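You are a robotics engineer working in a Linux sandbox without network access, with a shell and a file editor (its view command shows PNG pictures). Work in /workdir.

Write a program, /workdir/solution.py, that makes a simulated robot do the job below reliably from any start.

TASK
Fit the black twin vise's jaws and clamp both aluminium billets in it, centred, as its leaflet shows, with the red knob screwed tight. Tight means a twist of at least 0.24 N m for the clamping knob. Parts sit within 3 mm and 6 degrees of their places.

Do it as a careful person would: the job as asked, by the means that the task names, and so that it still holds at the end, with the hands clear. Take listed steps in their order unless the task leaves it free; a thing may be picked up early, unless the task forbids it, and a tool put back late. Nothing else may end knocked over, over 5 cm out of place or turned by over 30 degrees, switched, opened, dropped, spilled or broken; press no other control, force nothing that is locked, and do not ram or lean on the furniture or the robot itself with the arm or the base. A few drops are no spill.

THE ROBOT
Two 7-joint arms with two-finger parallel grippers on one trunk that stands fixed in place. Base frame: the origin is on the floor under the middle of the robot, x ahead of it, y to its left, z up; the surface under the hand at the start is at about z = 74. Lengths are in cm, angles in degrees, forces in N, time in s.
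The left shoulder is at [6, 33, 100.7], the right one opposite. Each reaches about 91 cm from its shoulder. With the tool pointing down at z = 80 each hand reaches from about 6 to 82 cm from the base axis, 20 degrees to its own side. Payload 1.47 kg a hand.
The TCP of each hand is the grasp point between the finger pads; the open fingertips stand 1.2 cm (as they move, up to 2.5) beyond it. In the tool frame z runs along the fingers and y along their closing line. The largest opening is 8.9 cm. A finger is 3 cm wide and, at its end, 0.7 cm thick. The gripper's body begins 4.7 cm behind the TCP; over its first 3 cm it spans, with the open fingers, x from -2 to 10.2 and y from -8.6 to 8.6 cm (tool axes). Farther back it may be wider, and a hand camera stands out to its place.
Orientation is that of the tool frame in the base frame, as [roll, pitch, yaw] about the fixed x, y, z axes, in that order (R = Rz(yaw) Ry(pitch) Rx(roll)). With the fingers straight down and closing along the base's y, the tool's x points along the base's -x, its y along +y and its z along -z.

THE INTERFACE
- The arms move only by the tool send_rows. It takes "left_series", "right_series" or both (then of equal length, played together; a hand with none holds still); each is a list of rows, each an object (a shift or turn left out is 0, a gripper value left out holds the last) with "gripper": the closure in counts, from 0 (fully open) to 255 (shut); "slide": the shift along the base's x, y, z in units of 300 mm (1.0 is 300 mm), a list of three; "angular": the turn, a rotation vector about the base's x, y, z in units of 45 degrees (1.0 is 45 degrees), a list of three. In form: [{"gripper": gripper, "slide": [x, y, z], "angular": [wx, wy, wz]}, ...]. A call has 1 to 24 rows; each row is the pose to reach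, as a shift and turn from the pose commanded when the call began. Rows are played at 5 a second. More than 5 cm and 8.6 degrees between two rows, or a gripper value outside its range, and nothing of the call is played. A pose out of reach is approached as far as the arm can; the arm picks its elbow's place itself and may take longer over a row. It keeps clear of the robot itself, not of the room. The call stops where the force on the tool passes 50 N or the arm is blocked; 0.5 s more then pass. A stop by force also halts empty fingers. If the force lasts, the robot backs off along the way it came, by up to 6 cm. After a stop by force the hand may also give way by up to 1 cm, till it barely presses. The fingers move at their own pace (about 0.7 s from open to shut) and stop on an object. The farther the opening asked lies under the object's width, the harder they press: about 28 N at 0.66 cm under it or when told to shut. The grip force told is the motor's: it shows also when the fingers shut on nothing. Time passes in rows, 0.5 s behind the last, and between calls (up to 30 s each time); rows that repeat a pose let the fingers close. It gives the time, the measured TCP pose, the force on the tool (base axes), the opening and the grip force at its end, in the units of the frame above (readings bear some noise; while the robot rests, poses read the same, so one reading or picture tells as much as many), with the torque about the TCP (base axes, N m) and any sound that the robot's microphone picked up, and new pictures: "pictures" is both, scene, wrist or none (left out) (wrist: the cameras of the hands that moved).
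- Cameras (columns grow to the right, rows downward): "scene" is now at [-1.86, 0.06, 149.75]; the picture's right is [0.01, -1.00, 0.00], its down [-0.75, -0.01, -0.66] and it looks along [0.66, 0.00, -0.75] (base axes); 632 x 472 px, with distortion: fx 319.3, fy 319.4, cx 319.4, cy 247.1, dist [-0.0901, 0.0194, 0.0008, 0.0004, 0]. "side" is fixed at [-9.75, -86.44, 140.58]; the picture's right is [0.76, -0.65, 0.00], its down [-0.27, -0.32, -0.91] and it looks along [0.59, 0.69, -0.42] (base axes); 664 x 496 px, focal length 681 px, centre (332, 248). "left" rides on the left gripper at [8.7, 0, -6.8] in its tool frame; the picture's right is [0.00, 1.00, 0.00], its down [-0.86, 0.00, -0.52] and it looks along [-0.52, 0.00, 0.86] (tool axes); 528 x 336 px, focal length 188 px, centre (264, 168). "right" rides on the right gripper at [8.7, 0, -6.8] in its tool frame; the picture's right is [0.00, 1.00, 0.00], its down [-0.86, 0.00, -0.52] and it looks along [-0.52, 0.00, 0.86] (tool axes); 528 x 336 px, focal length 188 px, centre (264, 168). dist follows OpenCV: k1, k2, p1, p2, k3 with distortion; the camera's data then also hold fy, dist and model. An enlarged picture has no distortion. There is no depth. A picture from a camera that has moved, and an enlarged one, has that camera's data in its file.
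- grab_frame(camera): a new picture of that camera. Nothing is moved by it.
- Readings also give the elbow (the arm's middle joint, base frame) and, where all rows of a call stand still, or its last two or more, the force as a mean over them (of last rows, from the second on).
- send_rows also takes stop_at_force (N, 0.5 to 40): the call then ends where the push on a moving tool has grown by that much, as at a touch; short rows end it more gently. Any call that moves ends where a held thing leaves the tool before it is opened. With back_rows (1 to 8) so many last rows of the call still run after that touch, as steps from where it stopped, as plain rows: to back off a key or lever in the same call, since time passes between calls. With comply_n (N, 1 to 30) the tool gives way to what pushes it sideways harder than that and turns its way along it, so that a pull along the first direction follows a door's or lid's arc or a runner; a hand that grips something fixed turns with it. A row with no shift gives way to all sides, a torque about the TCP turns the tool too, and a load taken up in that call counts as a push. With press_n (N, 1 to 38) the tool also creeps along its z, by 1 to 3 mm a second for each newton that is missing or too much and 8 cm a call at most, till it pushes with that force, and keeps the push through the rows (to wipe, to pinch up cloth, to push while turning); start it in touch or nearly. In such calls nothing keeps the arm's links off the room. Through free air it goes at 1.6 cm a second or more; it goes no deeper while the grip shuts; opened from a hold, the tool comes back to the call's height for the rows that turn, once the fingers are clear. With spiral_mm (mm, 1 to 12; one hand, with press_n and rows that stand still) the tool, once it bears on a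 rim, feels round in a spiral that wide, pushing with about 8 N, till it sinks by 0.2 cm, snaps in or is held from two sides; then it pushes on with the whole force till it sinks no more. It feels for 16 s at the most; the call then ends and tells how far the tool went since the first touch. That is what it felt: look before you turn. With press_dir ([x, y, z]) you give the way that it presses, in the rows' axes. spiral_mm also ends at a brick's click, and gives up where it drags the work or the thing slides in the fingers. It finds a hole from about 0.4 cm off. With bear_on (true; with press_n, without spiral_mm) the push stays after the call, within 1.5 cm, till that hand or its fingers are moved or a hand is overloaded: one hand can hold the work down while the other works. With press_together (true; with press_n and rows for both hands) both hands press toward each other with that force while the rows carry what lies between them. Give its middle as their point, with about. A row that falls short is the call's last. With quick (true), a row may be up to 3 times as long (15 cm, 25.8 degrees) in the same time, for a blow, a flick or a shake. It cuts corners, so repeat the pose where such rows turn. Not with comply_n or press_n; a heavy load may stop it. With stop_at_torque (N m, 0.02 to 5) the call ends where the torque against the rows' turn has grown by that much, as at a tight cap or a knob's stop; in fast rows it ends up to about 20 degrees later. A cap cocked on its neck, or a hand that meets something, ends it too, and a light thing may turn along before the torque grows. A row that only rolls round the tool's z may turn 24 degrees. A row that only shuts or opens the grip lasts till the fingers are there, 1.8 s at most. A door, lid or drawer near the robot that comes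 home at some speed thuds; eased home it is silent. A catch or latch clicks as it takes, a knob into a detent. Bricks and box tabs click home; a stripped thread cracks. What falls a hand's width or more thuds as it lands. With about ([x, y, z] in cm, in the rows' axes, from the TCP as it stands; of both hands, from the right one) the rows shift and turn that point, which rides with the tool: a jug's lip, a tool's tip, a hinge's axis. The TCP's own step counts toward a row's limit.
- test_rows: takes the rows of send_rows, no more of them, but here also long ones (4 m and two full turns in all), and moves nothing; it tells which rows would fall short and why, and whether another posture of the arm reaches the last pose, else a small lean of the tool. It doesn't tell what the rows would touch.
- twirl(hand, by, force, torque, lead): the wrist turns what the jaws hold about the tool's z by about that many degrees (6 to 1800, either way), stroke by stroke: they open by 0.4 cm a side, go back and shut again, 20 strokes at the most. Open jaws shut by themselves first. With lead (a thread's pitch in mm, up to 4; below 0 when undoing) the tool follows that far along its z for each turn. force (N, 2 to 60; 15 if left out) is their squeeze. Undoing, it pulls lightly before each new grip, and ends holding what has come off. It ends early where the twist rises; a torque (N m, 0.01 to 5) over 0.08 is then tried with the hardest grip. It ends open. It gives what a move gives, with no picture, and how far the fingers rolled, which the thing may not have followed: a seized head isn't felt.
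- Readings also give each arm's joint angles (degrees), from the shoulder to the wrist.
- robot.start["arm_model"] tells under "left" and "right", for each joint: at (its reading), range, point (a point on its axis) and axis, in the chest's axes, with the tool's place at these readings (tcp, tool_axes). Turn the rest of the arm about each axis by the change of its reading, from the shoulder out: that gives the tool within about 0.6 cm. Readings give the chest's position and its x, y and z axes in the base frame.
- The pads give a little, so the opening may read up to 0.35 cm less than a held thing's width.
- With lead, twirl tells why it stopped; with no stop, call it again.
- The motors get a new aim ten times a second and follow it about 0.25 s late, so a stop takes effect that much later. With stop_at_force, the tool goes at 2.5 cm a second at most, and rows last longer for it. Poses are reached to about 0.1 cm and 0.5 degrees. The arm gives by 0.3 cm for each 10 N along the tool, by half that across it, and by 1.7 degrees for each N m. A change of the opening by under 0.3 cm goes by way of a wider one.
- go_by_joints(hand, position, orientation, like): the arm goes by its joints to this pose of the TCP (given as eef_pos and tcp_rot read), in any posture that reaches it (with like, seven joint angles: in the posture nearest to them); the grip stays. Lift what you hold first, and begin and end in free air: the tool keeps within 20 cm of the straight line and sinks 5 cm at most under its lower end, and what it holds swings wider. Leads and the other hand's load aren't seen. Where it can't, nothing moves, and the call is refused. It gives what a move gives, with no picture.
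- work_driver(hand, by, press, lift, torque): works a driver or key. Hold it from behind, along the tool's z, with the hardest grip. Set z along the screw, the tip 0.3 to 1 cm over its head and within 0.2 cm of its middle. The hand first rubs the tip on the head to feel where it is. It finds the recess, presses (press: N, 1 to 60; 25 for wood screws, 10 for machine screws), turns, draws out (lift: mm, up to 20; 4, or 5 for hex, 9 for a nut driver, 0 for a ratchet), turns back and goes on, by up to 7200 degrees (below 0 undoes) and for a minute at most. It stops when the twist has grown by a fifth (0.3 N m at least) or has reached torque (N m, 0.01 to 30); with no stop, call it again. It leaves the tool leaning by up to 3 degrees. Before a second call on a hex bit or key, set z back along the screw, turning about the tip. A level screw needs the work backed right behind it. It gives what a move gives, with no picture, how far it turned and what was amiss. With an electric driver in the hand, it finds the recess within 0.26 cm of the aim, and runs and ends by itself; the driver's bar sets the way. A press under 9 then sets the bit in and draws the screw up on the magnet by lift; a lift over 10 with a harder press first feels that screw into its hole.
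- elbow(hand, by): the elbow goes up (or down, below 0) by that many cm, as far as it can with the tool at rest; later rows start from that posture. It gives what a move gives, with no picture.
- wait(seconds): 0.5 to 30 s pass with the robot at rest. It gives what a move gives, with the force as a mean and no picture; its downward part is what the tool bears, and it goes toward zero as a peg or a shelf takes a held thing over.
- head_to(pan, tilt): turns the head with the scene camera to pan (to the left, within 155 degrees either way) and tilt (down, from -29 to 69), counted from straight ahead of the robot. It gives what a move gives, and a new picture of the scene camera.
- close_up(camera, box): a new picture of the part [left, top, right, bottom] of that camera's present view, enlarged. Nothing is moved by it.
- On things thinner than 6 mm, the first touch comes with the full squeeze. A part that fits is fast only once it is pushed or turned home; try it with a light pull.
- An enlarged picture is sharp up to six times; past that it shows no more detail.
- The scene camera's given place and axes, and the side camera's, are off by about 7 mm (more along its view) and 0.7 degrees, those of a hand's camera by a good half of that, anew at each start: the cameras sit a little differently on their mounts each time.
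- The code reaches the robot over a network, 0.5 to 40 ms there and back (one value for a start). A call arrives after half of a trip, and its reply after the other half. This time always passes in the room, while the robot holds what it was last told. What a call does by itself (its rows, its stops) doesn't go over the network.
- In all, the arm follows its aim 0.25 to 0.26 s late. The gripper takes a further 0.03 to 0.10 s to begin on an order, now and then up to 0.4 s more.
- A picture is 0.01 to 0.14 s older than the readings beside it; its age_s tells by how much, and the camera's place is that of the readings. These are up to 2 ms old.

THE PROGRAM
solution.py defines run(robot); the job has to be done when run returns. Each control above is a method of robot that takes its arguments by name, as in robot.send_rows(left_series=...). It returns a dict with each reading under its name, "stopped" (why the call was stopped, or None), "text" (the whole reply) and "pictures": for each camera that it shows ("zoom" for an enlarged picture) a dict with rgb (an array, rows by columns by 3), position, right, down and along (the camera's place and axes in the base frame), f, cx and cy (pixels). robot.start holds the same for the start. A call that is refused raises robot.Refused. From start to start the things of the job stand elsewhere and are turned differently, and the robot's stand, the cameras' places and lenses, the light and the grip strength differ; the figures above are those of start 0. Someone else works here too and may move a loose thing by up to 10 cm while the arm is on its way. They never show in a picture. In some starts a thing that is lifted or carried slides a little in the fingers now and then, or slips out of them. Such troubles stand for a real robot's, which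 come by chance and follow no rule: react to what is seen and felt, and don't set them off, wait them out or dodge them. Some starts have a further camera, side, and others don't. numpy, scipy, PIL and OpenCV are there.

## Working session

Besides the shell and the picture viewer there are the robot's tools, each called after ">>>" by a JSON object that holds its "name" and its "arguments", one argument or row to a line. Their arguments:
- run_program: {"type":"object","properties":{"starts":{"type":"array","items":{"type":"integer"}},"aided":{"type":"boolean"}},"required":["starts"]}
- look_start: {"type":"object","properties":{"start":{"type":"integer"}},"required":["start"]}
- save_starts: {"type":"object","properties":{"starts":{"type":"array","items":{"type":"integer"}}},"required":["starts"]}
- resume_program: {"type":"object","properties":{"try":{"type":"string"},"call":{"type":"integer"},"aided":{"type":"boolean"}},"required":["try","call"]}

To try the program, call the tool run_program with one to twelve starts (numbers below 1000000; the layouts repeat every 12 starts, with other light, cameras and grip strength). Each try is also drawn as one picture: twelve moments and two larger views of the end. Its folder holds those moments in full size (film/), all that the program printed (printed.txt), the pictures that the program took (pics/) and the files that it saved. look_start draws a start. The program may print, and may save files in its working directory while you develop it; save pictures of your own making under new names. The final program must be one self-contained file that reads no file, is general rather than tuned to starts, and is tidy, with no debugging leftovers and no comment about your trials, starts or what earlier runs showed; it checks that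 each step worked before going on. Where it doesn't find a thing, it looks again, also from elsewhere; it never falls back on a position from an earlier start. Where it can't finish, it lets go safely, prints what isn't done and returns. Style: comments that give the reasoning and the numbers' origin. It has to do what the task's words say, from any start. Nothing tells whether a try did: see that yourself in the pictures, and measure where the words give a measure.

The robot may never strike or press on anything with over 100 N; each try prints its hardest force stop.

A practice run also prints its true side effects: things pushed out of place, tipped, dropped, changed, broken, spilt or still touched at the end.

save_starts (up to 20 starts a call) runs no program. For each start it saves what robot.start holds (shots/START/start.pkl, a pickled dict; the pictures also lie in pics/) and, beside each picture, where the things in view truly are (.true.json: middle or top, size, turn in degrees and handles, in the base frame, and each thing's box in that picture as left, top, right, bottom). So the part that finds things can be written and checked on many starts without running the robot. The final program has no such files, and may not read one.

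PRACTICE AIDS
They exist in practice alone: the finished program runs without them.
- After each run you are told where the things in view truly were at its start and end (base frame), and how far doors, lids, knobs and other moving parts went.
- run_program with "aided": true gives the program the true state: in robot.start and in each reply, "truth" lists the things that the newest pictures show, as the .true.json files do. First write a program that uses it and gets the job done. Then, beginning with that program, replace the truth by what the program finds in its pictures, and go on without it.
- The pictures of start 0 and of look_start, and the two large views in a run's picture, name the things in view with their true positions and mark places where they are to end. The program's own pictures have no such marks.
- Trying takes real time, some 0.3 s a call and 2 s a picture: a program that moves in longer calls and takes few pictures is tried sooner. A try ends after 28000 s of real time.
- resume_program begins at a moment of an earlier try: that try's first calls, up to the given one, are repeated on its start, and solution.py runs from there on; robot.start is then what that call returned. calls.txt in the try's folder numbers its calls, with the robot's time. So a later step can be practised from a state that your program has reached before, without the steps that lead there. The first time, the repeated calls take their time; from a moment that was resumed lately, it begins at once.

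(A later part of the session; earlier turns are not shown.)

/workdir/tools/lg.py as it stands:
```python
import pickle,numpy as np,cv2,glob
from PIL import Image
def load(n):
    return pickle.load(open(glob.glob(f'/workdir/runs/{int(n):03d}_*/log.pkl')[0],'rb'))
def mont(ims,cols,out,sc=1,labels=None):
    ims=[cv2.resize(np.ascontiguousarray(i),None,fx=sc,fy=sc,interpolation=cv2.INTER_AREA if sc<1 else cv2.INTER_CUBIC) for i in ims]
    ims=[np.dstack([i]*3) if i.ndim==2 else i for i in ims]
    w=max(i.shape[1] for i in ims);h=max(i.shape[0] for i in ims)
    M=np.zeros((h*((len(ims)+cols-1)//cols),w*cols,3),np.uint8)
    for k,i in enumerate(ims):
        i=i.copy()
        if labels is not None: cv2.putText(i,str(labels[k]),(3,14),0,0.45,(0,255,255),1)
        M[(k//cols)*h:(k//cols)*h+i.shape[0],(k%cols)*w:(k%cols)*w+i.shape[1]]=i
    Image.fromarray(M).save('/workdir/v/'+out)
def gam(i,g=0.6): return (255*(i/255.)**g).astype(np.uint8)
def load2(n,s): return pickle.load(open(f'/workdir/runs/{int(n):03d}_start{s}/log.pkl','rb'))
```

```bash
cd /workdir; grep -v "found\|sighting" runs/019_start485/trace.txt | tail -24 | cut -c1-200; echo; grep -v "found\|sighting" runs/019_start488/trace.txt | sed -n '14,75p' | cut -c1-150; echo; grep -v found runs/019_start489/trace.txt | grep -B3 -A3 SETBACK | cut -c1-150; cd tools; python3 - <<'E'
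from lg import *
d=pickle.load(open('/workdir/runs/019_start485/dev.pkl','rb'))
mont(d['over'][-9:],3,'a.png',1)
E
```

```text
275 282s grasp 0.79 [-0. -0. -0.] 
280 288s held 0.82 [ 0.02 -0.02  0.08] 7.02 
282 291s down 0 True [ 0.06  0.04 -0.    0.02  0.18  0.14] [-0.1 -0.4 -2.5]
286 294s placed 1 aluminium billet 0.88 [ 0.    0.02 -0.03 -0.03  0.62  0.34] 
300 301s plan brass wedge 10.26 0 5.00 10.01 [74.55 24.99 73.93] [68.   -2.99 80.44] 0.00
305 311s close 0.80 [45] [ 0.02  0.02 -0.    0.07  0.   -0.06]
307 316s gripped 4.97 [ 0.  -0.9  1. ] [-0.06  0.07 -0.01 -0.19  0.09 -0.  ]
309 316s grasp 0.66 [-0.1   0.    0.02] 
315 324s held 0.70 [ 0.02 -0.04 -0.18] 4.97 
317 327s down 0 True [-0.04  0.1   3.79  0.49  0.11 -0.08] [ 0.5  0.5 -1.6]
318 333s STOP send_rows stopped in row 3 (left hand): it sank and bears again, or is held from two sides; the commanded pose is now the measured one
318 333s spiral [ 0.16  0.01 -0.31  0.58  0.01 -0.16] [ 0.8  0.7 -2.2]
322 335s placed 1 brass wedge 0.90 [-0.03 -0.04 -0.22  0.21 -0.25 -0.07] 
337 343s plan clamping knob 4.73 1 3.50 0.01 [ 72.93 -28.58  73.94] [68.   -2.99 83.44] 0.00
341 350s close 0.62 [29] [-0.17  0.08  0.01 -0.06  0.02 12.01]
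343 354s gripped 3.53 [-0.6 -0.9  1.7] [0. 0. 0. 0. 0. 0.]
345 354s grasp 0.53 [-0.12 -0.   -0.  ] 
350 360s held 0.61 [0.02 0.   0.32] 3.53 
352 363s down 0 True [ 0.02  0.17  0.14  0.07 -0.02 -0.08] [-1.5  0.1  0. ]
353 381s STOP twirl the grip shut on nothing
353 381s twirl 60.00 the grip shut on nothing [67.94 -3.13 88.36] 0.00
353 381s SETBACK the knob has not come tight []
385 409s hunt clamping knob [82.75 -4.5  75.94] 0.73 [83.73 -4.55 75.84] 
385 409s plan clamping knob inf 0 3.50 176.03 [83.85 -4.54 77.68] [68.   -2.99 83.44] 0.00

140 158s down 0 True [-0.09 -0.03  0.03 -0.02  0.2  -0.29] [-0.3 -0.2 -2.5]
144 160s placed 1 fixed jaw 0.74 [-0.05 -0.01 -0.1   0.25 -2.01 -0.63] 
155 166s plan sliding jaw 5.86 1 7.00 0.05 [ 58.27 -15.06  73.98] [67.99 -5.01 79.98] 0.00
160 177s close 0.82 [65, 40] [ 0.03 -0.07 -0.   -0.08  0.   -0.26]
162 182s gripped 7.00 [-0.9  0.1  1. ] [-0.02  0.04  0.12  0.04  0.29  0.14]
164 182s grasp 0.63 [-0.06  0.   -0.  ] 
171 191s held 0.81 [ 0.04 -0.07 -1.51] 7.00 
173 194s down 0 True [-0.09 -0.03 -0.02  0.01  0.13  0.08] [-0.4  1.4 -2.5]
174 195s slid [-0.1  -0.04  0.    0.21  0.23  0.08] [ 3.9  1.5 -1.8]
178 198s placed 1 sliding jaw 0.85 [ 0.01 -0.02  0.01 -0.33  1.42  0.21] 
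190 206s plan sliding jaw 17.20 0 7.00 0.05 [67.61 24.43 73.98] [65.05 19.   73.98] 0.00
196 218s close 0.61 [46, 29] [-0.11 -0.13  0.01  0.05 -0.04  0.29]
198 223s gripped 6.99 [ 0.8  0.6 -0.1] [-0.09  0.03 -0.   -0.45  0.12  0.12]
200 223s grasp 0.50 [ 0.01 -0.   -0.  ] 
205 229s held 0.59 [-0.01 -0.04  0.24] 6.99 
221 241s plan sliding jaw 4.44 0 7.00 0.00 [65.05 19.   73.98] [68.   -1.01 79.98] 0.00
225 249s close 0.68 [51, 26] [-0.12  0.02  0.01  0.    0.09 -0.08]
227 254s gripped 6.99 [ 0.1  1.3 -0.1] [ 0.09 -0.04  0.08  0.1  -0.19  0.18]
229 254s grasp 0.59 [-0.06 -0.   -0.  ] 
234 260s held 0.71 [ 0.02 -0.05 -1.27] 6.99 
236 263s down 0 True [-0.08 -0.03  0.26 -0.09 -0.21 -0.16] [-0.7  0.5 -2.5]
237 280s spiral [-0.15  0.01 -0.05  0.42 -0.4   1.15] [2.9 4.6 4.9]
238 282s slid [ 0.    0.01 -0.05  0.52 -0.6   1.05] [ 0.8  0.2 -0.6]
242 284s placed 1 sliding jaw 0.85 [0.03 0.01 0.01 0.41 2.31 1.08] 
254 291s plan aluminium billet 2.40 1 7.00 10.03 [ 77.54 -21.56  73.98] [67.98 -8.14 81.38] 0.00
258 298s close 0.80 [53] [ 0.01  0.05 -0.02  0.02 -0.06 -0.35]
260 303s gripped 7.01 [1.4 0.2 1.2] [-0.01 -0.02  0.01  0.16  0.05 -0.01]
262 303s grasp 0.59 [-0.05  0.   -0.01] 
268 309s held 0.85 [-0.04  0.5  -0.27] 7.01 
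270 312s down 0 True [ 0.02  0.05  0.03  0.17 -0.17  0.03] [ 0.3  0.  -2.9]
274 314s placed 1 aluminium billet 0.89 [-0.01  0.01 -0.07 -0.03  0.33  0.18] 
284 320s plan aluminium billet 5.16 0 7.00 10.73 [75.4  14.26 73.98] [68.    2.12 81.38] 0.00
289 328s close 0.92 [61] [-0.2  -0.04 -0.04  0.    0.03  0.08]
291 332s gripped 7.12 [0.8 2.  0.2] [-0.   -0.06  0.04  0.26 -0.31  0.1 ]
293 332s grasp 0.49 [0.01 0.   0.  ] 
299 338s held 0.32 [-0.04  0.36 -0.18] 6.99 
301 340s down 0 True [-0.09 -0.12  0.94 -0.42  0.36 -0.05] [-0.1 -0.2 -1.1]
304 341s held 0.32 [ 0.02 -0.07  0.1 ] 6.99 
306 343s down 0.10 True [ 0.03 -0.02  0.94 -0.13  0.26 -0.11] [ 1.4  0.2 -1.7]
309 344s held 0.33 [ 0.02 -0.09  0.07] 6.99 
311 346s down -0.10 True [-0.13 -0.18  0.95 -0.13  0.26 -0.11] [-0.2 -0.1 -1.1]
314 347s held 0.33 [ 0.02 -0.05  0.24] 6.99 
316 350s down 0.20 True [ 0.16 -0.08  0.29 -0.13  0.06 -0.11] [-0.4 -0.4 -2.5]
319 351s held 0.33 [ 0.03 -0.08 -0.23] 6.99 
321 353s down -0.20 True [-0.28 -0.06  0.97 -0.23  0.06 -0.09] [ 0.5 -0.4 -1.8]
324 354s held 0.33 [ 0.03 -0.07 -0.19] 6.99 
326 357s down 0.30 True [ 0.18 -0.11  0.3  -0.32 -0.04  0.03] [-1.4  0.1 -1.5]
329 358s held 0.35 [ 0.02 -0.11  0.05] 6.99 
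331 360s down -0.30 True [-0.43 -0.06  0.96 -0.32  0.26  0.03] [ 0.3  0.9 -1.6]
332 361s SETBACK the aluminium billet does not go in []
336 366s held 0.29 [ 0.01 -0.05  0.04] 6.99 
374 395s placed 4 fixed jaw 0.61 [-0.02  0.01  0.03  0.21  1.51 -0.51] 
374 395s placed 4 sliding jaw 0.71 [ 0.04 -0.01  0.13  0.06 -0.23  0.04] 
374 395s placed 4 aluminium billet 0.81 [-0.07  0.02  0.08  0.11  0.41  0.06] 
374 395s plan sliding jaw 2.87 1 7.00 0.00 [68.   -1.01 79.98] [68.   -1.01 79.98] 0.00
379 399s close 0.64 [31, 30] [ 0.02  0.14  0.   -0.01 -0.    1.08]
381 404s gripped 6.99 [-2.7  0.6  0.8] [ 0.03  0.03 -0.1  -0.3   0.3   0.33]
383 404s grasp 0.54 [-0.06  0.   -0.  ] 
386 407s slid [ 0.18 -0.03  0.01 -0.   -0.29  0.89] [ 0.2  1.2 -0.7]
390 410s placed 1 sliding jaw 0.79 [ 0.03 -0.02 -0.05 -0.14  3.05  0.82] 
403 418s plan aluminium billet 2.30 0 7.00 0.00 [53.   -1.   73.98] [68.    2.12 81.38] 0.00
408 426s close 0.91 [60] [ 0.02 -0.14 -0.04  0.01 -0.02 -0.91]

146 183s placed 1 fixed jaw 0.80 [ 0.01 -0.02  0.03 -0.79  0.89 -0.43] 
157 189s plan sliding jaw 3.90 1 7.00 0.06 [ 64.73 -26.62  73.96] [68.01 -5.   79.96] 0.00
161 198s close 0.68 [35, 26] [-0.04  0.06 -0.    0.08  0.02  0.25]
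162 201s SETBACK the fingers met something at the sliding jaw []
174 208s plan sliding jaw 4.23 1 7.00 0.06 [ 59.13 -29.34  73.96] [68.01 -5.   79.96] 0.00
178 218s close 0.69 [35, 27] [-0.01  0.06 -0.    0.08  0.04  0.02]
180 224s gripped 7.02 [ 0.9  0.2 -0.3] [-0.01  0.01 -0.12 -0.16 -0.4   0.05]
```

View /workdir/v/a.png

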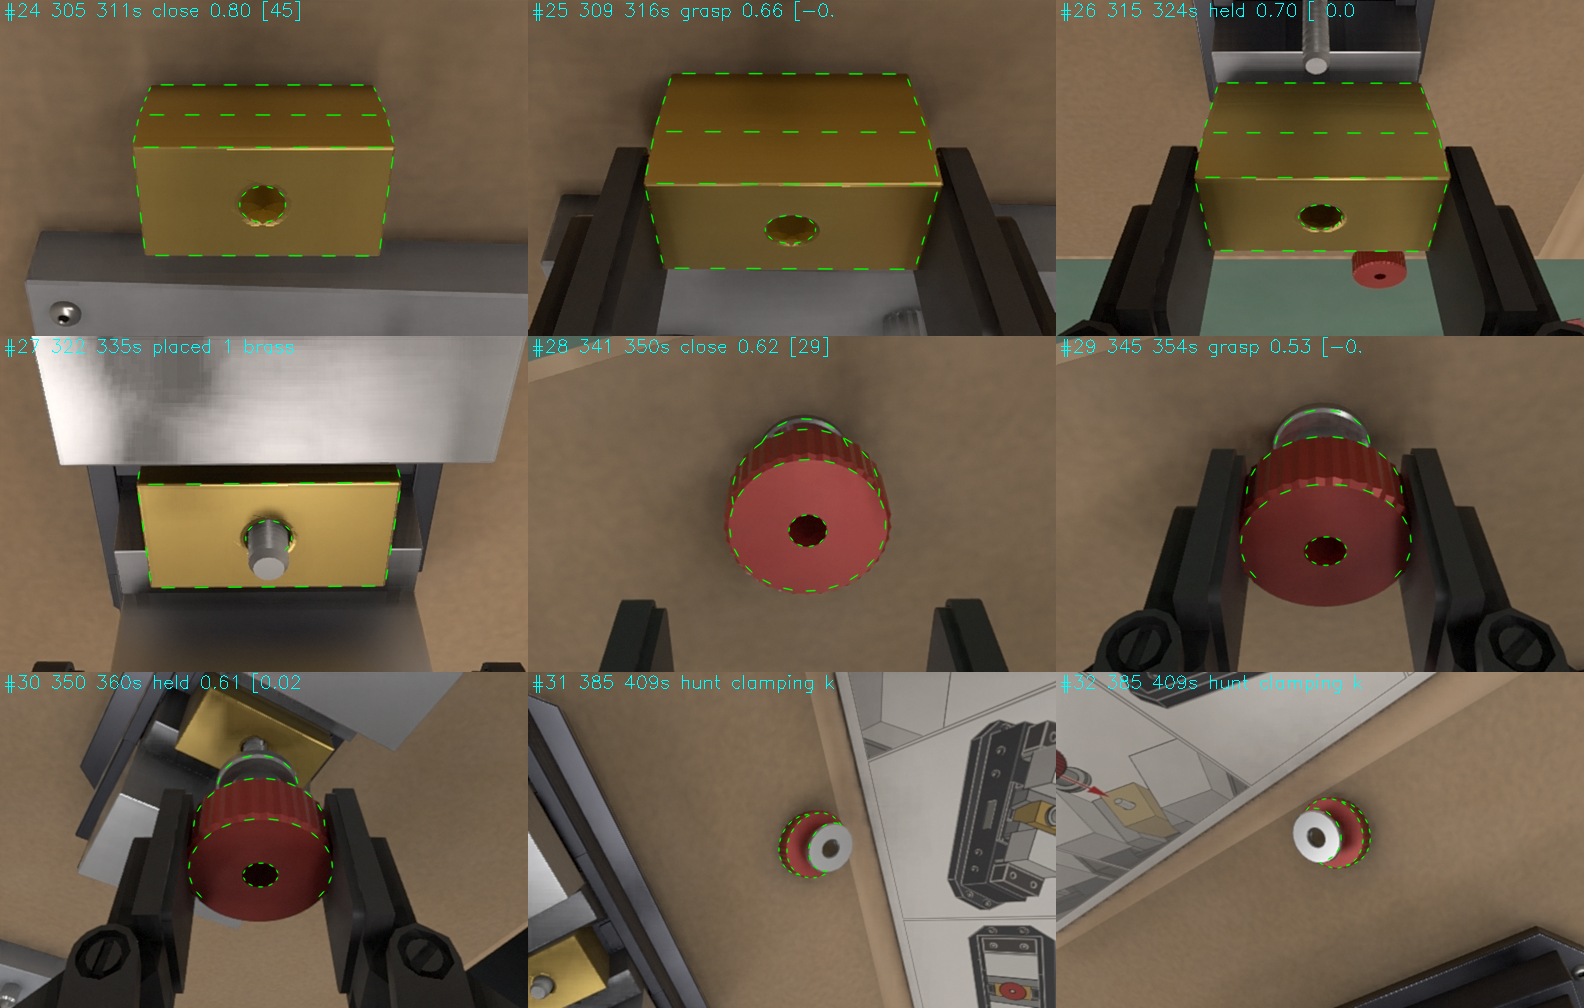

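```bash
cd /workdir; wc -l src/*.py; cat src/90_job.py
```

```text
   11 src/00_doc.py
   92 src/10_geometry.py
  192 src/20_shapes.py
  153 src/30_vision.py
  106 src/40_finding.py
   40 src/45_calibration.py
   92 src/50_relief.py
   77 src/55_lost.py
  160 src/60_grasps.py
  208 src/70_robot.py
   68 src/75_dev.py
  269 src/80_bench.py
  264 src/90_job.py
 1732 total
# ---------------------------------------------------------------------------
# The job
# ---------------------------------------------------------------------------

class Job:
    HOVER = 6.0   # height of the close look over a grasp
    REGRIP = 3.0  # what setting a part down on the way costs, beside the two grasps
    TEETER = 4.0  # and what more it costs to let go of it on an edge

    def __init__(self, robot):
        self.rig = Rig(robot)
        self.hands = [Hand(self.rig, side) for side in ("left", "right")]
        self.shoulders = [hand.shoulder for hand in self.hands]
        self.grasps = {shape: Grasps(shape) for shape in LOOKS}
        self.bench = Bench(self.rig, self.hands)
        self.jolted = False  # whether a load has fallen or jammed since the fitted parts were last seen

    # -- planning -----------------------------------------------------------

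    def plan(self, part, seats):
        """The first leg of the best way to one of the seats, over stops on the table if need be."""
        grasps, relief = self.grasps[part.shape], self.bench.relief(part)
        start = Stop(grasps, part.pose, self.HOVER, relief, self.shoulders)
        grasps = grasps.pruned(np.isfinite(start.costs).any(0))
        start = Stop(grasps, part.pose, self.HOVER, relief, self.shoulders)
        ends = [Stop(grasps, self.bench.vise @ seat.pose, seat.depth + 1, relief, self.shoulders, seat)
                for seat in seats]
        if part.shape is KNOB:
            # Turning needs the tool on the knob's axis, and the fingertips above the billets.
            tips = grasps.poses[:, 2, 3] - tip_length(grasps.widths)
            ends[0].costs[:, (grasps.poses[:, 2, 2] > -0.999) | (tips < 1.9)] = np.inf
        onward = dict.fromkeys(ends, 0.0)

        def best_from(stop):
            legs = [Leg(grasps, stop, end, rest) for end, rest in onward.items()]
            return min(legs, key=lambda leg: leg.cost)

        if best_from(start).cost > 10:  # a roomy, upright grasp at both ends costs 2 to 8
            halts = [[Stop(grasps, pose, self.HOVER, relief, self.shoulders) for pose in poses]
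                     for poses in self.free_places(part.shape, part.pose, relief)]
            for stops in halts * 3:  # a part on its head is righted by quarter turns
                rest = best_from(stops[0]).cost + self.REGRIP
                onward.update(zip(stops, (rest, rest + self.TEETER, rest + self.TEETER)))
        return best_from(start)

    def free_places(self, shape, pose, relief):
        """Ways to set a part down on bare table, in easy reach and near the way from this pose.

        Each is the pose that it then lies in, and, if it has to be righted, tilted poses that settle to that.
        """
        cells = work_area(self.bench.table, 1.0).reshape(-1, 3)
        crowding = 4 * np.maximum(9 - relief.room(cells, self.bench.table), 0)
        detour = norm(cells - pose[:3, 3], axis=1) + norm(cells - self.bench.vise[:3, 3], axis=1)
        rolls = [(rest, rest - play, rest + play) for rest, play in RESTS[shape].items()]
        for shoulder in self.shoulders:
            strain = 4 * np.maximum(norm((cells - shoulder)[:, :2], axis=1) - ARM_REACH - 3, 0)
            place = cells[np.argmin(crowding + strain + 0.2 * detour)]
            for angles, yaw in product([(0,)] if upright(shape, pose) else rolls, range(0, 360, 45)):
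                yield [level(*place, yaw) @ rolled(shape, angle) for angle in angles]

    # -- the part in the fingers --------------------------------------------

    def measure_grasp(self, hand, part, leg):
        """How the part sits in the fingers, while it still lies there: its height is known then."""
        closing = hand.pose[:3, 1]
        along = np.cross(closing, UP) / norm(closing[:2])
        axes = np.c_[along, closing, np.cross(along, closing)]
        # The pads have centred it.
        depths = (apply(part.pose, part.shape.corners) - hand.pose[:3, 3]) @ closing
        planned = (apply(inv(leg.grasp), part.shape.corners))[:, 1]
        guess = frame(closing * (planned - depths).mean()) @ part.pose
        view = hand.look(apply(guess, part.shape.corners), 0.8)
        fit = Fit([view], part.shape, guess, (0.1, 0.005, 0.005, 0.05, 0.05, 0.05), 0.2, axes=axes)
        trace("grasp", fit.share, offset(inv(hand.pose) @ guess, inv(hand.pose) @ fit.pose)[:3], dev_truth(self, fit)); overlay(view, fit, [], hand)  # DEV
        hand.load, hand.held = part.shape, inv(hand.pose) @ fit.pose

    def measure_slip(self, hand):
        """Checks the load: its weight may have drawn it down the pads."""
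        shape, guess = hand.load, hand.pose @ hand.held
        if not hand.holding:
            raise Setback(f"the {shape.name} has slipped out of the fingers")
        view = hand.look(apply(guess, shape.corners), 1.2)
        slid = search([view], shape, [guess], block([0], [0], span(1.0, 0.05) - 0.6), 0.05)
        fit = Fit([view], shape, slid, (0.03, 0.005, 0.2, 0.05, 0.7, 0.05), 0.2, axes=hand.pose[:3, :3])
        trace("held", fit.share, offset(hand.held, inv(hand.pose) @ fit.pose)[[0, 2, 4]], hand.gap, dev_truth(self, fit)); overlay(view, fit, [], hand)  # DEV
        change = offset(guess, fit.pose)
        if fit.share > 0.3 and (norm(change[:3]) > 0.12 or norm(change[3:]) > 3):  # less is noise
            hand.held = inv(hand.pose) @ fit.pose

    # -- handling -----------------------------------------------------------

    def take_hold(self, hand, part, leg):
        part.pose = leg.start
        hand.grip(leg.width + SLACK)
        hand.travel(raised(part.pose @ leg.grasp, self.HOVER), self.bench.relief())
        self.bench.look_closely(hand, part)
        if hand.feel(part.pose @ leg.grasp, 6):
            raise Setback(f"the fingers met something at the {part.shape.name}")
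        hand.grip(leg.width - SQUEEZE)
        trace("gripped", hand.gap, dev_force(hand), offset(hand.aim, hand.pose))  # DEV
        if abs(hand.gap - leg.width) > 0.45:  # the knob is 0.3 wider over its ribs
            raise Setback(f"the fingers did not close on the {part.shape.name} as they should")

    def lift(self, hand):
        hand.rise(4.5)  # over any other part, wherever it may have been moved
        if not hand.holding:
            raise Setback(f"the {hand.load.name} did not come along")

    def set_down(self, hand, pose):
        hand.travel(raised(pose, 2.0) @ inv(hand.held), self.bench.relief())
        self.measure_slip(hand)
        hand.go(raised(pose, 1.0) @ inv(hand.held), 1.0)
        hand.feel(raised(hand.aim, -2.0), 3, 0.25)
        part = Part(hand.load, pose)
        hand.release()
        if upright(part.shape, pose):
            self.bench.loose.append(part)
        else:
            self.bench.hunt([part.place])

    def insert(self, hand, seat, pose):
        """Lowers the load into its guides. They have less play than the aim is good for, 0.1 cm."""
        def proud():
            return (hand.pose @ hand.held)[2, 3] - pose[2, 3] > seat.proud

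        hand.travel(raised(pose, seat.entry + 1.2) @ inv(hand.held), self.bench.relief())
        for across in (0, 0.1, -0.1, 0.2, -0.2, 0.3, -0.3) if seat.shape is BILLET else (0, 0.1, -0.1):
            self.measure_slip(hand)
            tool = pose @ level(x=across) @ inv(hand.held)
            hand.go(raised(tool, seat.entry + 0.4), 1.0)
            touched = hand.feel(raised(tool, -0.6), 6, 0.25)
            trace("down", across, touched, offset(np.eye(4), inv(pose) @ hand.pose @ hand.held), dev_force(hand))  # DEV
            # Circling would drag a billet along the jaws, where nothing holds it.
            if proud() and hand.holding and seat.shape is not BILLET:
                hand.feel_round()
                trace("spiral", offset(np.eye(4), inv(pose) @ hand.pose @ hand.held), dev_force(hand))  # DEV
            if hand.holding and not proud():
                return
            hand.rise(raised(tool, seat.entry + 1.0)[2, 3] - hand.aim[2, 3])
        if seat.shape is BILLET:  # its sliding jaw may have been knocked forward
            self.bench.reopen(STEPS[1][STEPS[2].index(seat)])
        raise Setback(f"the {seat.shape.name} does not go in")

    def adjust(self, hand, pose):
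        """Slides a part that is already in its guides along them to this pose, and presses it down."""
        along = pose[:3, 1]
        hand.feel(frame(along * (along @ (pose - hand.pose @ hand.held)[:3, 3])) @ hand.aim, 12, 0.2)
        hand.feel(raised(hand.aim, -0.6), 6, 0.25)

    def tighten(self, hand):
        """Screws the knob down the M8 stud, to half again the twist that counts as tight."""
        hand.load = None
        for _ in range(5):  # a call makes up to three turns
            reply = self.rig.call("twirl", hand=hand.side, by=1800, force=25, torque=0.36, lead=1.25)
            hand.aim = hand.pose
            trace("twirl", reply.get("fingers rolled"), reply["stopped"], hand.pose[:3, 3], hand.gap)  # DEV
            if reply["stopped"]:
                break
        if "torque asked for" not in (reply["stopped"] or ""):
            raise Setback("the knob has not come tight")

    def bring(self, shape):
        """Brings a part of this shape into its seat, or one leg nearer to it."""
        dev_state(self.bench)  # DEV
        if not self.bench.parts(shape):
            self.bench.survey()  # someone may just have been moving it
        if not self.bench.parts(shape):
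            raise GiveUp(f"no {shape.name} is to be found")
        plans = [(part, self.plan(part, self.bench.open_seats(shape))) for part in self.bench.parts(shape)]
        # One that lies astray comes first: it may be in the other's way.
        part, leg = min(plans, key=lambda plan: plan[1].cost - 100 * plan[0].astray)
        trace("plan", shape.name, leg.cost, leg.hand, leg.width, slant(-(leg.start @ leg.grasp)[:3, 2]), leg.start[:3, 3], leg.end[:3, 3], slant(leg.end[:, 2]))  # DEV
        if not np.isfinite(leg.cost):
            raise GiveUp(f"no hand can get at the {shape.name}")
        hand, seat = self.hands[leg.hand], leg.seat
        self.hands[1 - leg.hand].park(self.bench.relief())
        try:
            self.take_hold(hand, part, leg)
        except Setback:
            self.bench.distrust(part, part.pose @ leg.grasp)
            raise
        self.bench.loose.remove(part)
        self.measure_grasp(hand, part, leg)
        if not seat:
            self.lift(hand)
            self.set_down(hand, leg.end)
            return
        if seat.guides(mismatch(shape, leg.end, part.pose)):
            self.adjust(hand, leg.end)
        else:
            self.lift(hand)
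            self.insert(hand, seat, leg.end @ frame(-seat.finish))
        if shape is SLIDING:
            hand.feel(frame(2.5 * leg.end[:3, :3] @ seat.finish) @ hand.aim, 5, 0.1)  # till it meets the collar
            trace("slid", offset(np.eye(4), inv(leg.end) @ hand.pose @ hand.held), dev_force(hand))  # DEV
        if shape is KNOB:
            self.tighten(hand)
        hand.release()
        self.bench.check_seat(hand, seat)

    # -- setbacks -----------------------------------------------------------

    def put_back(self, hand):
        """Sets the load down on a free place on the table."""
        grasps, relief = self.grasps[hand.load].only(inv(hand.held), hand.gap), self.bench.relief()
        stops = [Stop(grasps, poses[0], 2, relief, [hand.shoulder])
                 for poses in self.free_places(hand.load, hand.pose @ hand.held, relief)]
        stop = min(stops, key=lambda stop: stop.costs[0, 0])
        self.set_down(hand, stop.poses[stop.choice[0, 0]])

    def free_hands(self):
        for hand in self.hands:
            if hand.load:
                self.jolted = True
            if hand.holding:
                self.put_back(hand)
            elif not hand.parked:
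                if hand.load:
                    self.bench.mishaps[hand.load] += 2
                hand.release()

    def run(self):
        self.bench.take_stock()
        setbacks, troubled = 0, False
        for _ in range(40):  # eight parts, most of them in one leg
            try:
                if troubled:
                    self.free_hands()
                self.bench.survey()
                if self.jolted and self.bench.filled:
                    self.bench.inspect(self.bench.filled[-3:])  # they hide and shield the earlier ones
                troubled = self.jolted = False
                if not self.bench.wanted():
                    return
                self.bring(self.bench.wanted()[0])
            except (Setback, self.rig.robot.Refused) as setback:
                print("Setback:", setback)
                trace("SETBACK", setback, [(t["name"], t["centre"], t["tilt"]) for t in self.rig.readings.get("truth", []) if t.get("tilt") and t["name"] in [s.name for s in LOOKS]])  # DEV
                setbacks, troubled = setbacks + 1, True
                if setbacks > 16:
                    break
        raise GiveUp("too many tries have failed")

    def stand_down(self):
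        """Sets down what is held and takes the hands clear, as far as that can be done."""
        if self.bench.clutter is None:  # nothing has been touched yet
            return
        with suppress(Setback, self.rig.robot.Refused):
            self.free_hands()
            for hand in self.hands:
                hand.park(self.bench.relief())


def run(robot):
    job = Job(robot)
    dev_start(job)  # DEV
    try:
        job.run()
        print("Done: both billets are clamped and the knob is tight.")
    except (GiveUp, Setback, robot.Refused) as reason:
        job.stand_down()
        print(f"Not done: {reason}. Still to fit:", ", ".join(shape.name for shape in job.bench.wanted()))
    finally:  # DEV
        dev_save()  # DEV
```

```bash
cd /workdir; cat src/20_shapes.py; cat src/60_grasps.py
```

```text
# ---------------------------------------------------------------------------
# The kit. All sizes were measured in close-ups from the hand cameras.
# ---------------------------------------------------------------------------

class Shape:
    """A rigid thing: the edges that show in pictures, and the convex lumps it is made of."""

    def __init__(self, name):
        self.name = name
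        self.edges = np.zeros((0, 2, 3))  # short pieces, each matched on its own
        self.hulls, self.lumps = [], []   # a lump is kept as its bounding planes
        self.corners = np.zeros((0, 3))

    def line(self, start, end, piece=0.7):
        points = np.linspace(start, end, max(round(norm(np.subtract(end, start)) / piece), 1) + 1)
        self.edges = np.r_[self.edges, np.stack([points[:-1], points[1:]], 1)]

    def loop(self, points, piece=0.7):
        for start, end in zip(points, np.roll(points, -1, 0)):
            self.line(start, end, piece)

    def lump(self, *rings):
        self.hulls.append(ConvexHull(np.concatenate(rings)))
        self.lumps.append(np.unique(self.hulls[-1].equations.round(6), axis=0))
        self.corners = np.r_[self.corners, self.hulls[-1].points]

    @property
    def middle(self):
        return (self.corners.max(0) + self.corners.min(0)) / 2

    def lumps_at(self, pose):
        return [planes @ inv(pose) for planes in self.lumps]

    def skin(self, spacing):
        """Points all over the surface."""
        points = [self.corners]
        for hull in self.hulls:
            for a, b, c in hull.points[hull.simplices]:
                ticks = np.linspace(0, 1, int(2 * max(norm(b - a), norm(c - a)) / spacing) + 2)
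                shares = grid(ticks, ticks).reshape(-1, 2)
                points.append(a + shares[shares.sum(1) < 1.0001] @ [b - a, c - a])
        points = np.concatenate(points)
        return points[np.unique((points / spacing).round(), axis=0, return_index=True)[1]]


def circle(x, y, z, radius, count=12):
    """A polygon whose sides run along this circle on average."""
    angles = np.arange(count) * 2 * np.pi / count
    radius /= np.cos(np.pi / count) ** (2 / 3)
    return np.c_[x + radius * np.cos(angles), y + radius * np.sin(angles), np.full(count, z)]


def oblong(x, y, z):
    return np.array([[-x, -y, z], [x, -y, z], [x, y, z], [-x, y, z]], float)


def block(*ranges):
    return grid(*ranges).reshape(-1, 3)


def widened(points, margin):
    return (points[:, None] + block(*[(-margin, margin)] * 3)).reshape(-1, 3)


def bar(name, length, outline, pieces, holes=()):
    """A part with one (x, z) outline all along y; its origin is under the middle of its top."""
    shape = Shape(name)
    near, far = (np.insert(np.array(outline, float), 1, y, axis=1) for y in (-length / 2, length / 2))
    shape.loop(near)
    shape.loop(far)
    for start, end in zip(near, far):
        shape.line(start, end)
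    for piece in pieces:
        shape.lump(near[piece], far[piece])
    for (x, y, radius), z in product(holes, (0, near[:, 2].max())):
        shape.loop(circle(x, y, z, radius, 10))
    return shape


def knob_shape():
    shape = Shape("clamping knob")
    for z, radius, count in ((3.7, 0.43, 10), (3.62, 1.77, 20), (2.15, 1.8, 20), (0.3, 1.25, 12)):
        shape.loop(circle(0, 0, z, radius, count))
    for low, high, radius in ((2.15, 3.7, 1.75), (0.3, 2.2, 0.8), (0, 0.3, 1.24)):
        shape.lump(circle(0, 0, low, radius, 20), circle(0, 0, high, radius, 20))
    return shape


def vise_shape():
    """The origin is the middle of the bed, x runs along it."""
    shape = Shape("vise")
    shape.loop(oblong(11, 4.2, 0), 1.0)
    shape.lump(oblong(11, 4.2, 0), oblong(11, 4.2, -4.4))
    half = np.array([(10.4, -5.55), (12.69, -2.95), (12.69, 2.95), (10.4, 5.55)])
    flange = np.insert(np.r_[half, -half], 2, -4.4, axis=1)
    shape.loop(flange, 3.0)
    shape.lump(flange, flange * [1, 1, 0] - UP * BED_HEIGHT)
    # The rim of the pocket that takes the sliding jaws.
    shape.loop(oblong(3.96, 4.2, 0.45), 1.0)
    shape.loop(oblong(3.46, 3.56, 0.45), 1.0)
    for side in (-1, 1):
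        shape.lump(block((-3.96, 3.96), (3.56 * side, 4.2 * side), (0, 0.45)))
        shape.lump(block((3.46 * side, 3.96 * side), (-4.2, 4.2), (0, 0.45)))
    # Dowel pins, stud and the collar at the stud's foot.
    for x, y, top in [(x, y, PIN_TOP) for x in (-9.1, 9.1) for y in (-2, 2)] + [(0, 0, STUD_TOP)]:
        shape.loop(circle(x, y, top - 0.12, 0.4))
        shape.lump(circle(x, y, 0, 0.39), circle(x, y, top - 0.12, 0.39), circle(x, y, top, 0.27))
    shape.loop(circle(0, 0, 0.29, 0.7))
    return shape


BED_HEIGHT, PIN_TOP, STUD_TOP = 6.0, 1.48, 4.42
VISE = vise_shape()
# A jaw is a body with a ledge toward +x. The seam between the two tells its underside from its top.
JAW_PIECES = [[0, 1, 5, 6], [1, 2, 3, 4]]
FIXED = bar("fixed jaw", 7, [(-1.5, 0), (1.5, 0), (2.05, 0), (2.05, 1.4), (1.5, 1.4), (1.5, 2.2), (-1.5, 2.2)],
            JAW_PIECES, holes=[(-0.1, -2, 0.43), (-0.1, 2, 0.43)])
SLIDING = bar("sliding jaw", 7, [(-1.3, 0), (0.74, 0), (1.2, 0), (1.2, 1.4), (0.74, 1.4), (0.74, 2.2), (-0.74, 2.2)],
              JAW_PIECES)
BILLET = bar("aluminium billet", 7, [(-2.25, 0), (2.25, 0), (2.25, 3.5), (-2.25, 3.5)], [[0, 1, 2, 3]])
WEDGE = bar("brass wedge", 5, [(-0.9, 0), (0.9, 0), (1.4, 2.05), (1.4, 3.2), (-1.4, 3.2), (-1.4, 2.05)],
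            [[0, 1, 2, 3, 4, 5]], holes=[(0, 0, 0.47)])
KNOB = knob_shape()
SAME_AFTER = {FIXED: 360, SLIDING: 360, BILLET: 180, WEDGE: 180, KNOB: 15}  # degrees about z
# The turns about y at which a part lies firmly on a face, and from how far off it settles on that face:
# two thirds of the angle at which it would topple.
RESTS = {FIXED: {0: 35, -90: 20, 127: 8, 180: 30}, SLIDING: {0: 33, -104: 26, 127: 10, 180: 20},
         BILLET: {0: 33, 90: 24}, WEDGE: {0: 18, 76: 30, 180: 28}, KNOB: {0: 18, 76: 30, 180: 30}}


def twins(shape):
    """The moves, in its own frame, that leave a part as it was."""
    moves = [level(yaw=yaw) for yaw in range(0, 360, SAME_AFTER[shape])]
    if shape is BILLET:
        moves += [move @ about(shape.middle, (0, 180, 0)) for move in moves]
    return moves


def mismatch(shape, pose, other):
    """The step from a part's pose to the nearest twin of another, in the part's axes."""
    steps = [offset(np.eye(4), inv(pose) @ other @ twin) for twin in twins(shape)]
    return min(steps, key=norm) * [1, 1, 1, 1, 1, shape is not KNOB]


def upright(shape, pose):
    return any(slant((pose @ twin)[:, 2]) < 12 for twin in twins(shape))


def rolled(shape, angle):
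    """The part turned about its y axis, with its middle over the origin and its lowest edge at z = 0."""
    pose = frame(axes=turn((0, angle, 0))) @ frame(-shape.middle)
    return raised(pose, -apply(pose, shape.corners)[:, 2].min())


class Seat:
    """A part's place in the vise, and the way in.

    The part is let down, and then moved on by finish (its own axes) to end at pose. It meets its first
    guide entry cm above where it is let down, and is past that guide if it bears less than proud above.
    """

    def __init__(self, shape, pose, entry, proud, finish=(0, 0, 0)):
        self.shape, self.pose, self.entry, self.proud = shape, pose, entry, proud
        self.finish, self.depth = np.array(finish, float), entry - finish[2]

    def has(self, miss):
        """Whether a part with this mismatch is in place.

        Once it is down, its guides hold it, and the limits allow for the picture's error. Only a billet is
        free along the jaws; there the limit is well within the task's 3 mm.
        """
        limits = (0.4, 0.22 if self.shape is BILLET else 0.4, max(self.proud, 0.28), 3, 5.5, 5)
        return (np.abs(miss) < limits).all()

    def guides(self, miss):
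        """Whether a part with this mismatch is down in the guides, wherever along the jaws."""
        limits = (0.45, 3 if self.shape is BILLET else 0.4, self.proud - self.finish[2], 3, 5.5, 5)
        return (np.abs(miss) < limits).all()


def both_ends(shape, pose, *way_in):
    return [Seat(shape, level(yaw=yaw) @ pose, *way_in) for yaw in (0, 180)]


# The leaflet's steps. The fixed jaws go over the pins. The sliding jaws go inside the rim, and are then
# pushed back to the collar, to leave the billets room between the jaws' lips. The wedge need not go all the
# way: the knob drives it home. The knob's thread takes 0.26 under the stud's top; six turns make it tight.
STEPS = [both_ends(FIXED, level(x=-9.0), PIN_TOP, 0.25),
         both_ends(SLIDING, level(x=2.0), 0.45, 0.16, (-0.16, 0, 0)),
         both_ends(BILLET, level(x=5.13, z=1.4), 0.8, 0.25),
         [Seat(WEDGE, level(z=0.5), STUD_TOP, 0.5)],
         [Seat(KNOB, level(z=3.5), 0.26, 0.16, (0, 0, -0.66))]]
# ---------------------------------------------------------------------------
# Choosing grasps
# ---------------------------------------------------------------------------

FULL_GAP = 8.9
SLACK = 0.9        # how much wider than a part the fingers come and go
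SQUEEZE = 1.0      # how much narrower than a part they are told to be: their full force
PAD = (1.6, 4.0)   # half width and length
ARM_REACH = 63.8   # shoulder to wrist joint, 1 cm short of the stretched arm
CAMERA_MOUNT = frame((8.65, 0, -6.78), turn((0, -31.15, 0)) @ turn((0, 0, 90)))


def link_angle(gap):
    """The fingers swing on links 5.5 cm long; this is their angle from the tool's z, in radians."""
    return np.arcsin((gap / 2 - 0.9) / 5.5)


def tip_length(gap):
    """How far the fingertips stand beyond the TCP."""
    return 5.5 * np.cos(link_angle(gap)) - 3.0


def hand_shape(gap, slack=0.0):
    """The room that the hand takes, in the tool frame, as it opens from gap by slack.

    The sizes are from the task's figures and from pictures of the hand.
    """
    shape, tip, inner, outer = Shape("hand"), tip_length(gap), gap / 2, (gap + slack) / 2
    for side in (-1, 1):
        def layer(width, thickness, back):
            return block((-width, width), (side * inner, side * (outer + thickness)), [tip - back])

        def knuckle(opening, length):
            """A point on the outer link, whose corner stands 26 degrees farther out than the finger."""
            angle = link_angle(opening) + np.radians(26)
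            return block((-0.9, 0.9), [side * (3.5 + length * np.sin(angle))], [length * np.cos(angle) - 9.1])

        shape.lump(layer(PAD[0], 0.7, 0), layer(1.0, 1.4, 0.4), layer(PAD[0], 1.9, 4.0),
                   layer(PAD[0], 1.9, 5.5), layer(0.9, 3.3, 5.5), layer(0.9, 3.3, 7.5))
        shape.lump(layer(0.9, 3.3, 5.5), knuckle(gap, 5.7), knuckle(gap + slack, 5.7), knuckle(gap, 0))
    shape.lump(oblong(2.6, 5.2, -4.7), oblong(3.6, 5.2, -9))
    shape.lump(block((7.5, 11.2), (-1.6, 1.6), (-9, -6.1)))    # camera
    shape.lump(block((-5.5, -3), (-1.8, 1.8), (-13, -8.8)))    # box on the back
    return shape


def arm_stretch(tools, shoulder):
    """For tool poses: the wrist joint's distance from the shoulder, and the last joint's angle.

    The wrist joint lies 24.7 cm behind the TCP and 7.6 cm beside the tool's axis (arm_model); the last
    joint reads 0 with the camera facing away from the shoulder.
    """
    x, y, z, place = (tools[..., :3, k] for k in range(4))
    out = place - 24.7 * z - shoulder
    ahead, aside, along = ((out * axis).sum(-1) for axis in (x, y, z))
    return np.hypot(along, np.hypot(ahead, aside) - 7.6), np.degrees(np.arctan2(aside, ahead))


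class Grasps:
    """Ways to hold a shape: the tool's poses in the part's frame, the widths held and their costs."""

    # By the ends, both pads bear fully. Across, a ledge or a slope leaves them less.
    ACROSS = {FIXED: 1.5, SLIDING: 5.0, BILLET: 0.0, WEDGE: 0.5, KNOB: 0.0}
    # The soft pads also hold a part that is a little askew, and each 5 degrees reach 2 cm farther.
    CANTS = (0, -4, 4, -8, 8)

    def __init__(self, shape):
        self.shape, self.hands = shape, {}
        skin = shape.skin(0.2)
        cants = [(frame(axes=turn((cant, 0, 0))), 0.08 * cant ** 2) for cant in self.CANTS]
        rows = []
        for axis in (0, 2) if shape is KNOB else (0, 1, 2):
            depths = skin[:, axis]
            width = round(np.ptp(depths), 1)
            faces = skin[depths > depths.max() - 0.25], skin[depths < depths.min() + 0.25]
            centre = shape.middle if axis == 2 else np.r_[shape.middle[:2], np.mean([face[:, 2].mean() for face in faces])]
            extra = self.ACROSS[shape] * (axis != 1)
            self.hands[width] = hand_shape(width, SLACK).skin(0.6).astype(np.float32)
            # A part's twins give the grasps that are left out here.
            ways = (1, -1) if SAME_AFTER[shape] == 360 or (axis == 2 and shape is not BILLET) else (1,)
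            around = SAME_AFTER[shape] if axis == 2 or shape is BILLET else 360
            for way, lean in product(ways, range(0, around, 10)):
                closing = way * np.eye(3)[axis]
                ahead = turn(closing * lean) @ -np.eye(3)[0 if axis == 2 else 2]
                axes = np.c_[np.cross(closing, ahead), closing, ahead]
                local = [(face - centre) @ axes for face in faces]
                nearest = ((skin - centre) @ ahead).min()
                for aside, tip in product(span(0 if shape is KNOB else 1.5, 0.5), np.arange(-2, 2, 0.25)):
                    # Skin points on the pads, at 0.04 square cm each.
                    area = 0.04 * min(((abs(face[:, 0] - aside) < PAD[0]) & (face[:, 2] < tip)
                                       & (face[:, 2] > tip - PAD[1])).sum() for face in local)
                    back = tip - tip_length(width)
                    if area > 1.4 and back - nearest < 3.8:  # the palm is 4.7 cm behind the TCP
                        pose = frame(centre + axes @ (aside, 0, back), axes)
                        cost = extra + 8 / area + 8 * (area < 2.5) + abs(aside) + 2 * max(0.4 - tip, 0)
                        rows += [(pose @ cant, width, cost + price) for cant, price in cants]
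        self.poses, self.widths, self.costs = map(np.array, zip(*rows))

    def pruned(self, possible):
        """The square grasps, and those canted ones that are possible where the square one is not."""
        possible = possible.reshape(-1, len(self.CANTS))
        kept = ((possible & ~possible[:, :1]) | (np.array(self.CANTS) == 0)).ravel()
        few = copy(self)
        few.poses, few.widths, few.costs = self.poses[kept], self.widths[kept], self.costs[kept]
        return few

    def only(self, pose, gap):
        """The one grasp that a hand already has."""
        one = copy(self)
        one.poses, one.costs = pose[None], np.zeros(1)
        one.widths = self.widths[[np.abs(self.widths - gap).argmin()]]
        return one

    def at(self, pose, rise, relief, shoulders):
        """What each grasp costs each hand more with the part at this pose; infinite if it cannot be."""
        tools = pose @ self.poses
        lean = slant(-tools[:, :3, 2].T)
        costs = []
        for shoulder in shoulders:
            stretch, roll = arm_stretch(raised(tools, rise), shoulder)
            cost = 0.5 * np.maximum(stretch - ARM_REACH + 1.5, 0) + np.maximum(abs(roll) - 120, 0) / 30
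            costs.append(np.where((stretch < ARM_REACH) & (abs(roll) < 155) & (lean < 56), cost, np.inf))
        # Leaning costs, and more so with the camera on the low side, where it sees little.
        common = (lean / 30) ** 2 + 2 * np.maximum(-tools[:, 2, 0], 0)
        # Within 1.5 cm and 15 degrees of a failed grasp, the same is likely to happen again.
        for snag in relief.snags:
            apart = norm(tools[:, :3, 3] - snag[:3, 3], axis=1) / 1.5
            for axis in (1, 2):
                apart = np.hypot(apart, norm(np.cross(tools[:, :3, axis], snag[:3, axis]), axis=1) / 0.26)
            common += 12 * np.exp(-apart ** 2 / 2)
        for width, skin in self.hands.items():
            reached = np.flatnonzero((self.widths == width) & np.isfinite(costs).any(0))
            for first in range(0, len(reached), 200):
                tried = reached[first:first + 200]
                moves = tools[tried, :3].astype(np.float32)
                points = (moves[:, :, :3] @ skin.T + moves[:, :, 3:]).transpose(0, 2, 1)
                # Margins of one, three and six times the error in a measured place.
                for margin, above, price in ((0.15, 0.2, np.inf), (0.4, 0.3, 4.0), (0.9, 0.3, 1.0)):
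                    common[tried] += np.where(relief.lack(points, margin) > -above, price, 0)
        return costs + common


class Stop:
    """A place for a part, which the hand reaches from rise above, and what each grasp costs there."""

    def __init__(self, grasps, pose, rise, relief, shoulders, seat=None):
        self.seat, self.poses = seat, [pose @ twin for twin in twins(grasps.shape)]
        costs = [grasps.at(like, rise, relief, shoulders) for like in self.poses]
        self.costs, self.choice = np.min(costs, 0), np.argmin(costs, 0)


class Leg:
    """The best way for one hand to bring a part from one stop to another, from which the rest costs onward."""

    def __init__(self, grasps, start, end, onward):
        costs = grasps.costs + start.costs + end.costs
        best = self.hand, index = np.unravel_index(costs.argmin(), costs.shape)
        self.start, self.end = start.poses[start.choice[best]], end.poses[end.choice[best]]
        self.grasp, self.width, self.seat = grasps.poses[index], grasps.widths[index], end.seat
        self.cost = costs[best] + 0.08 * norm((self.end - self.start)[:2, 3]) + onward
```

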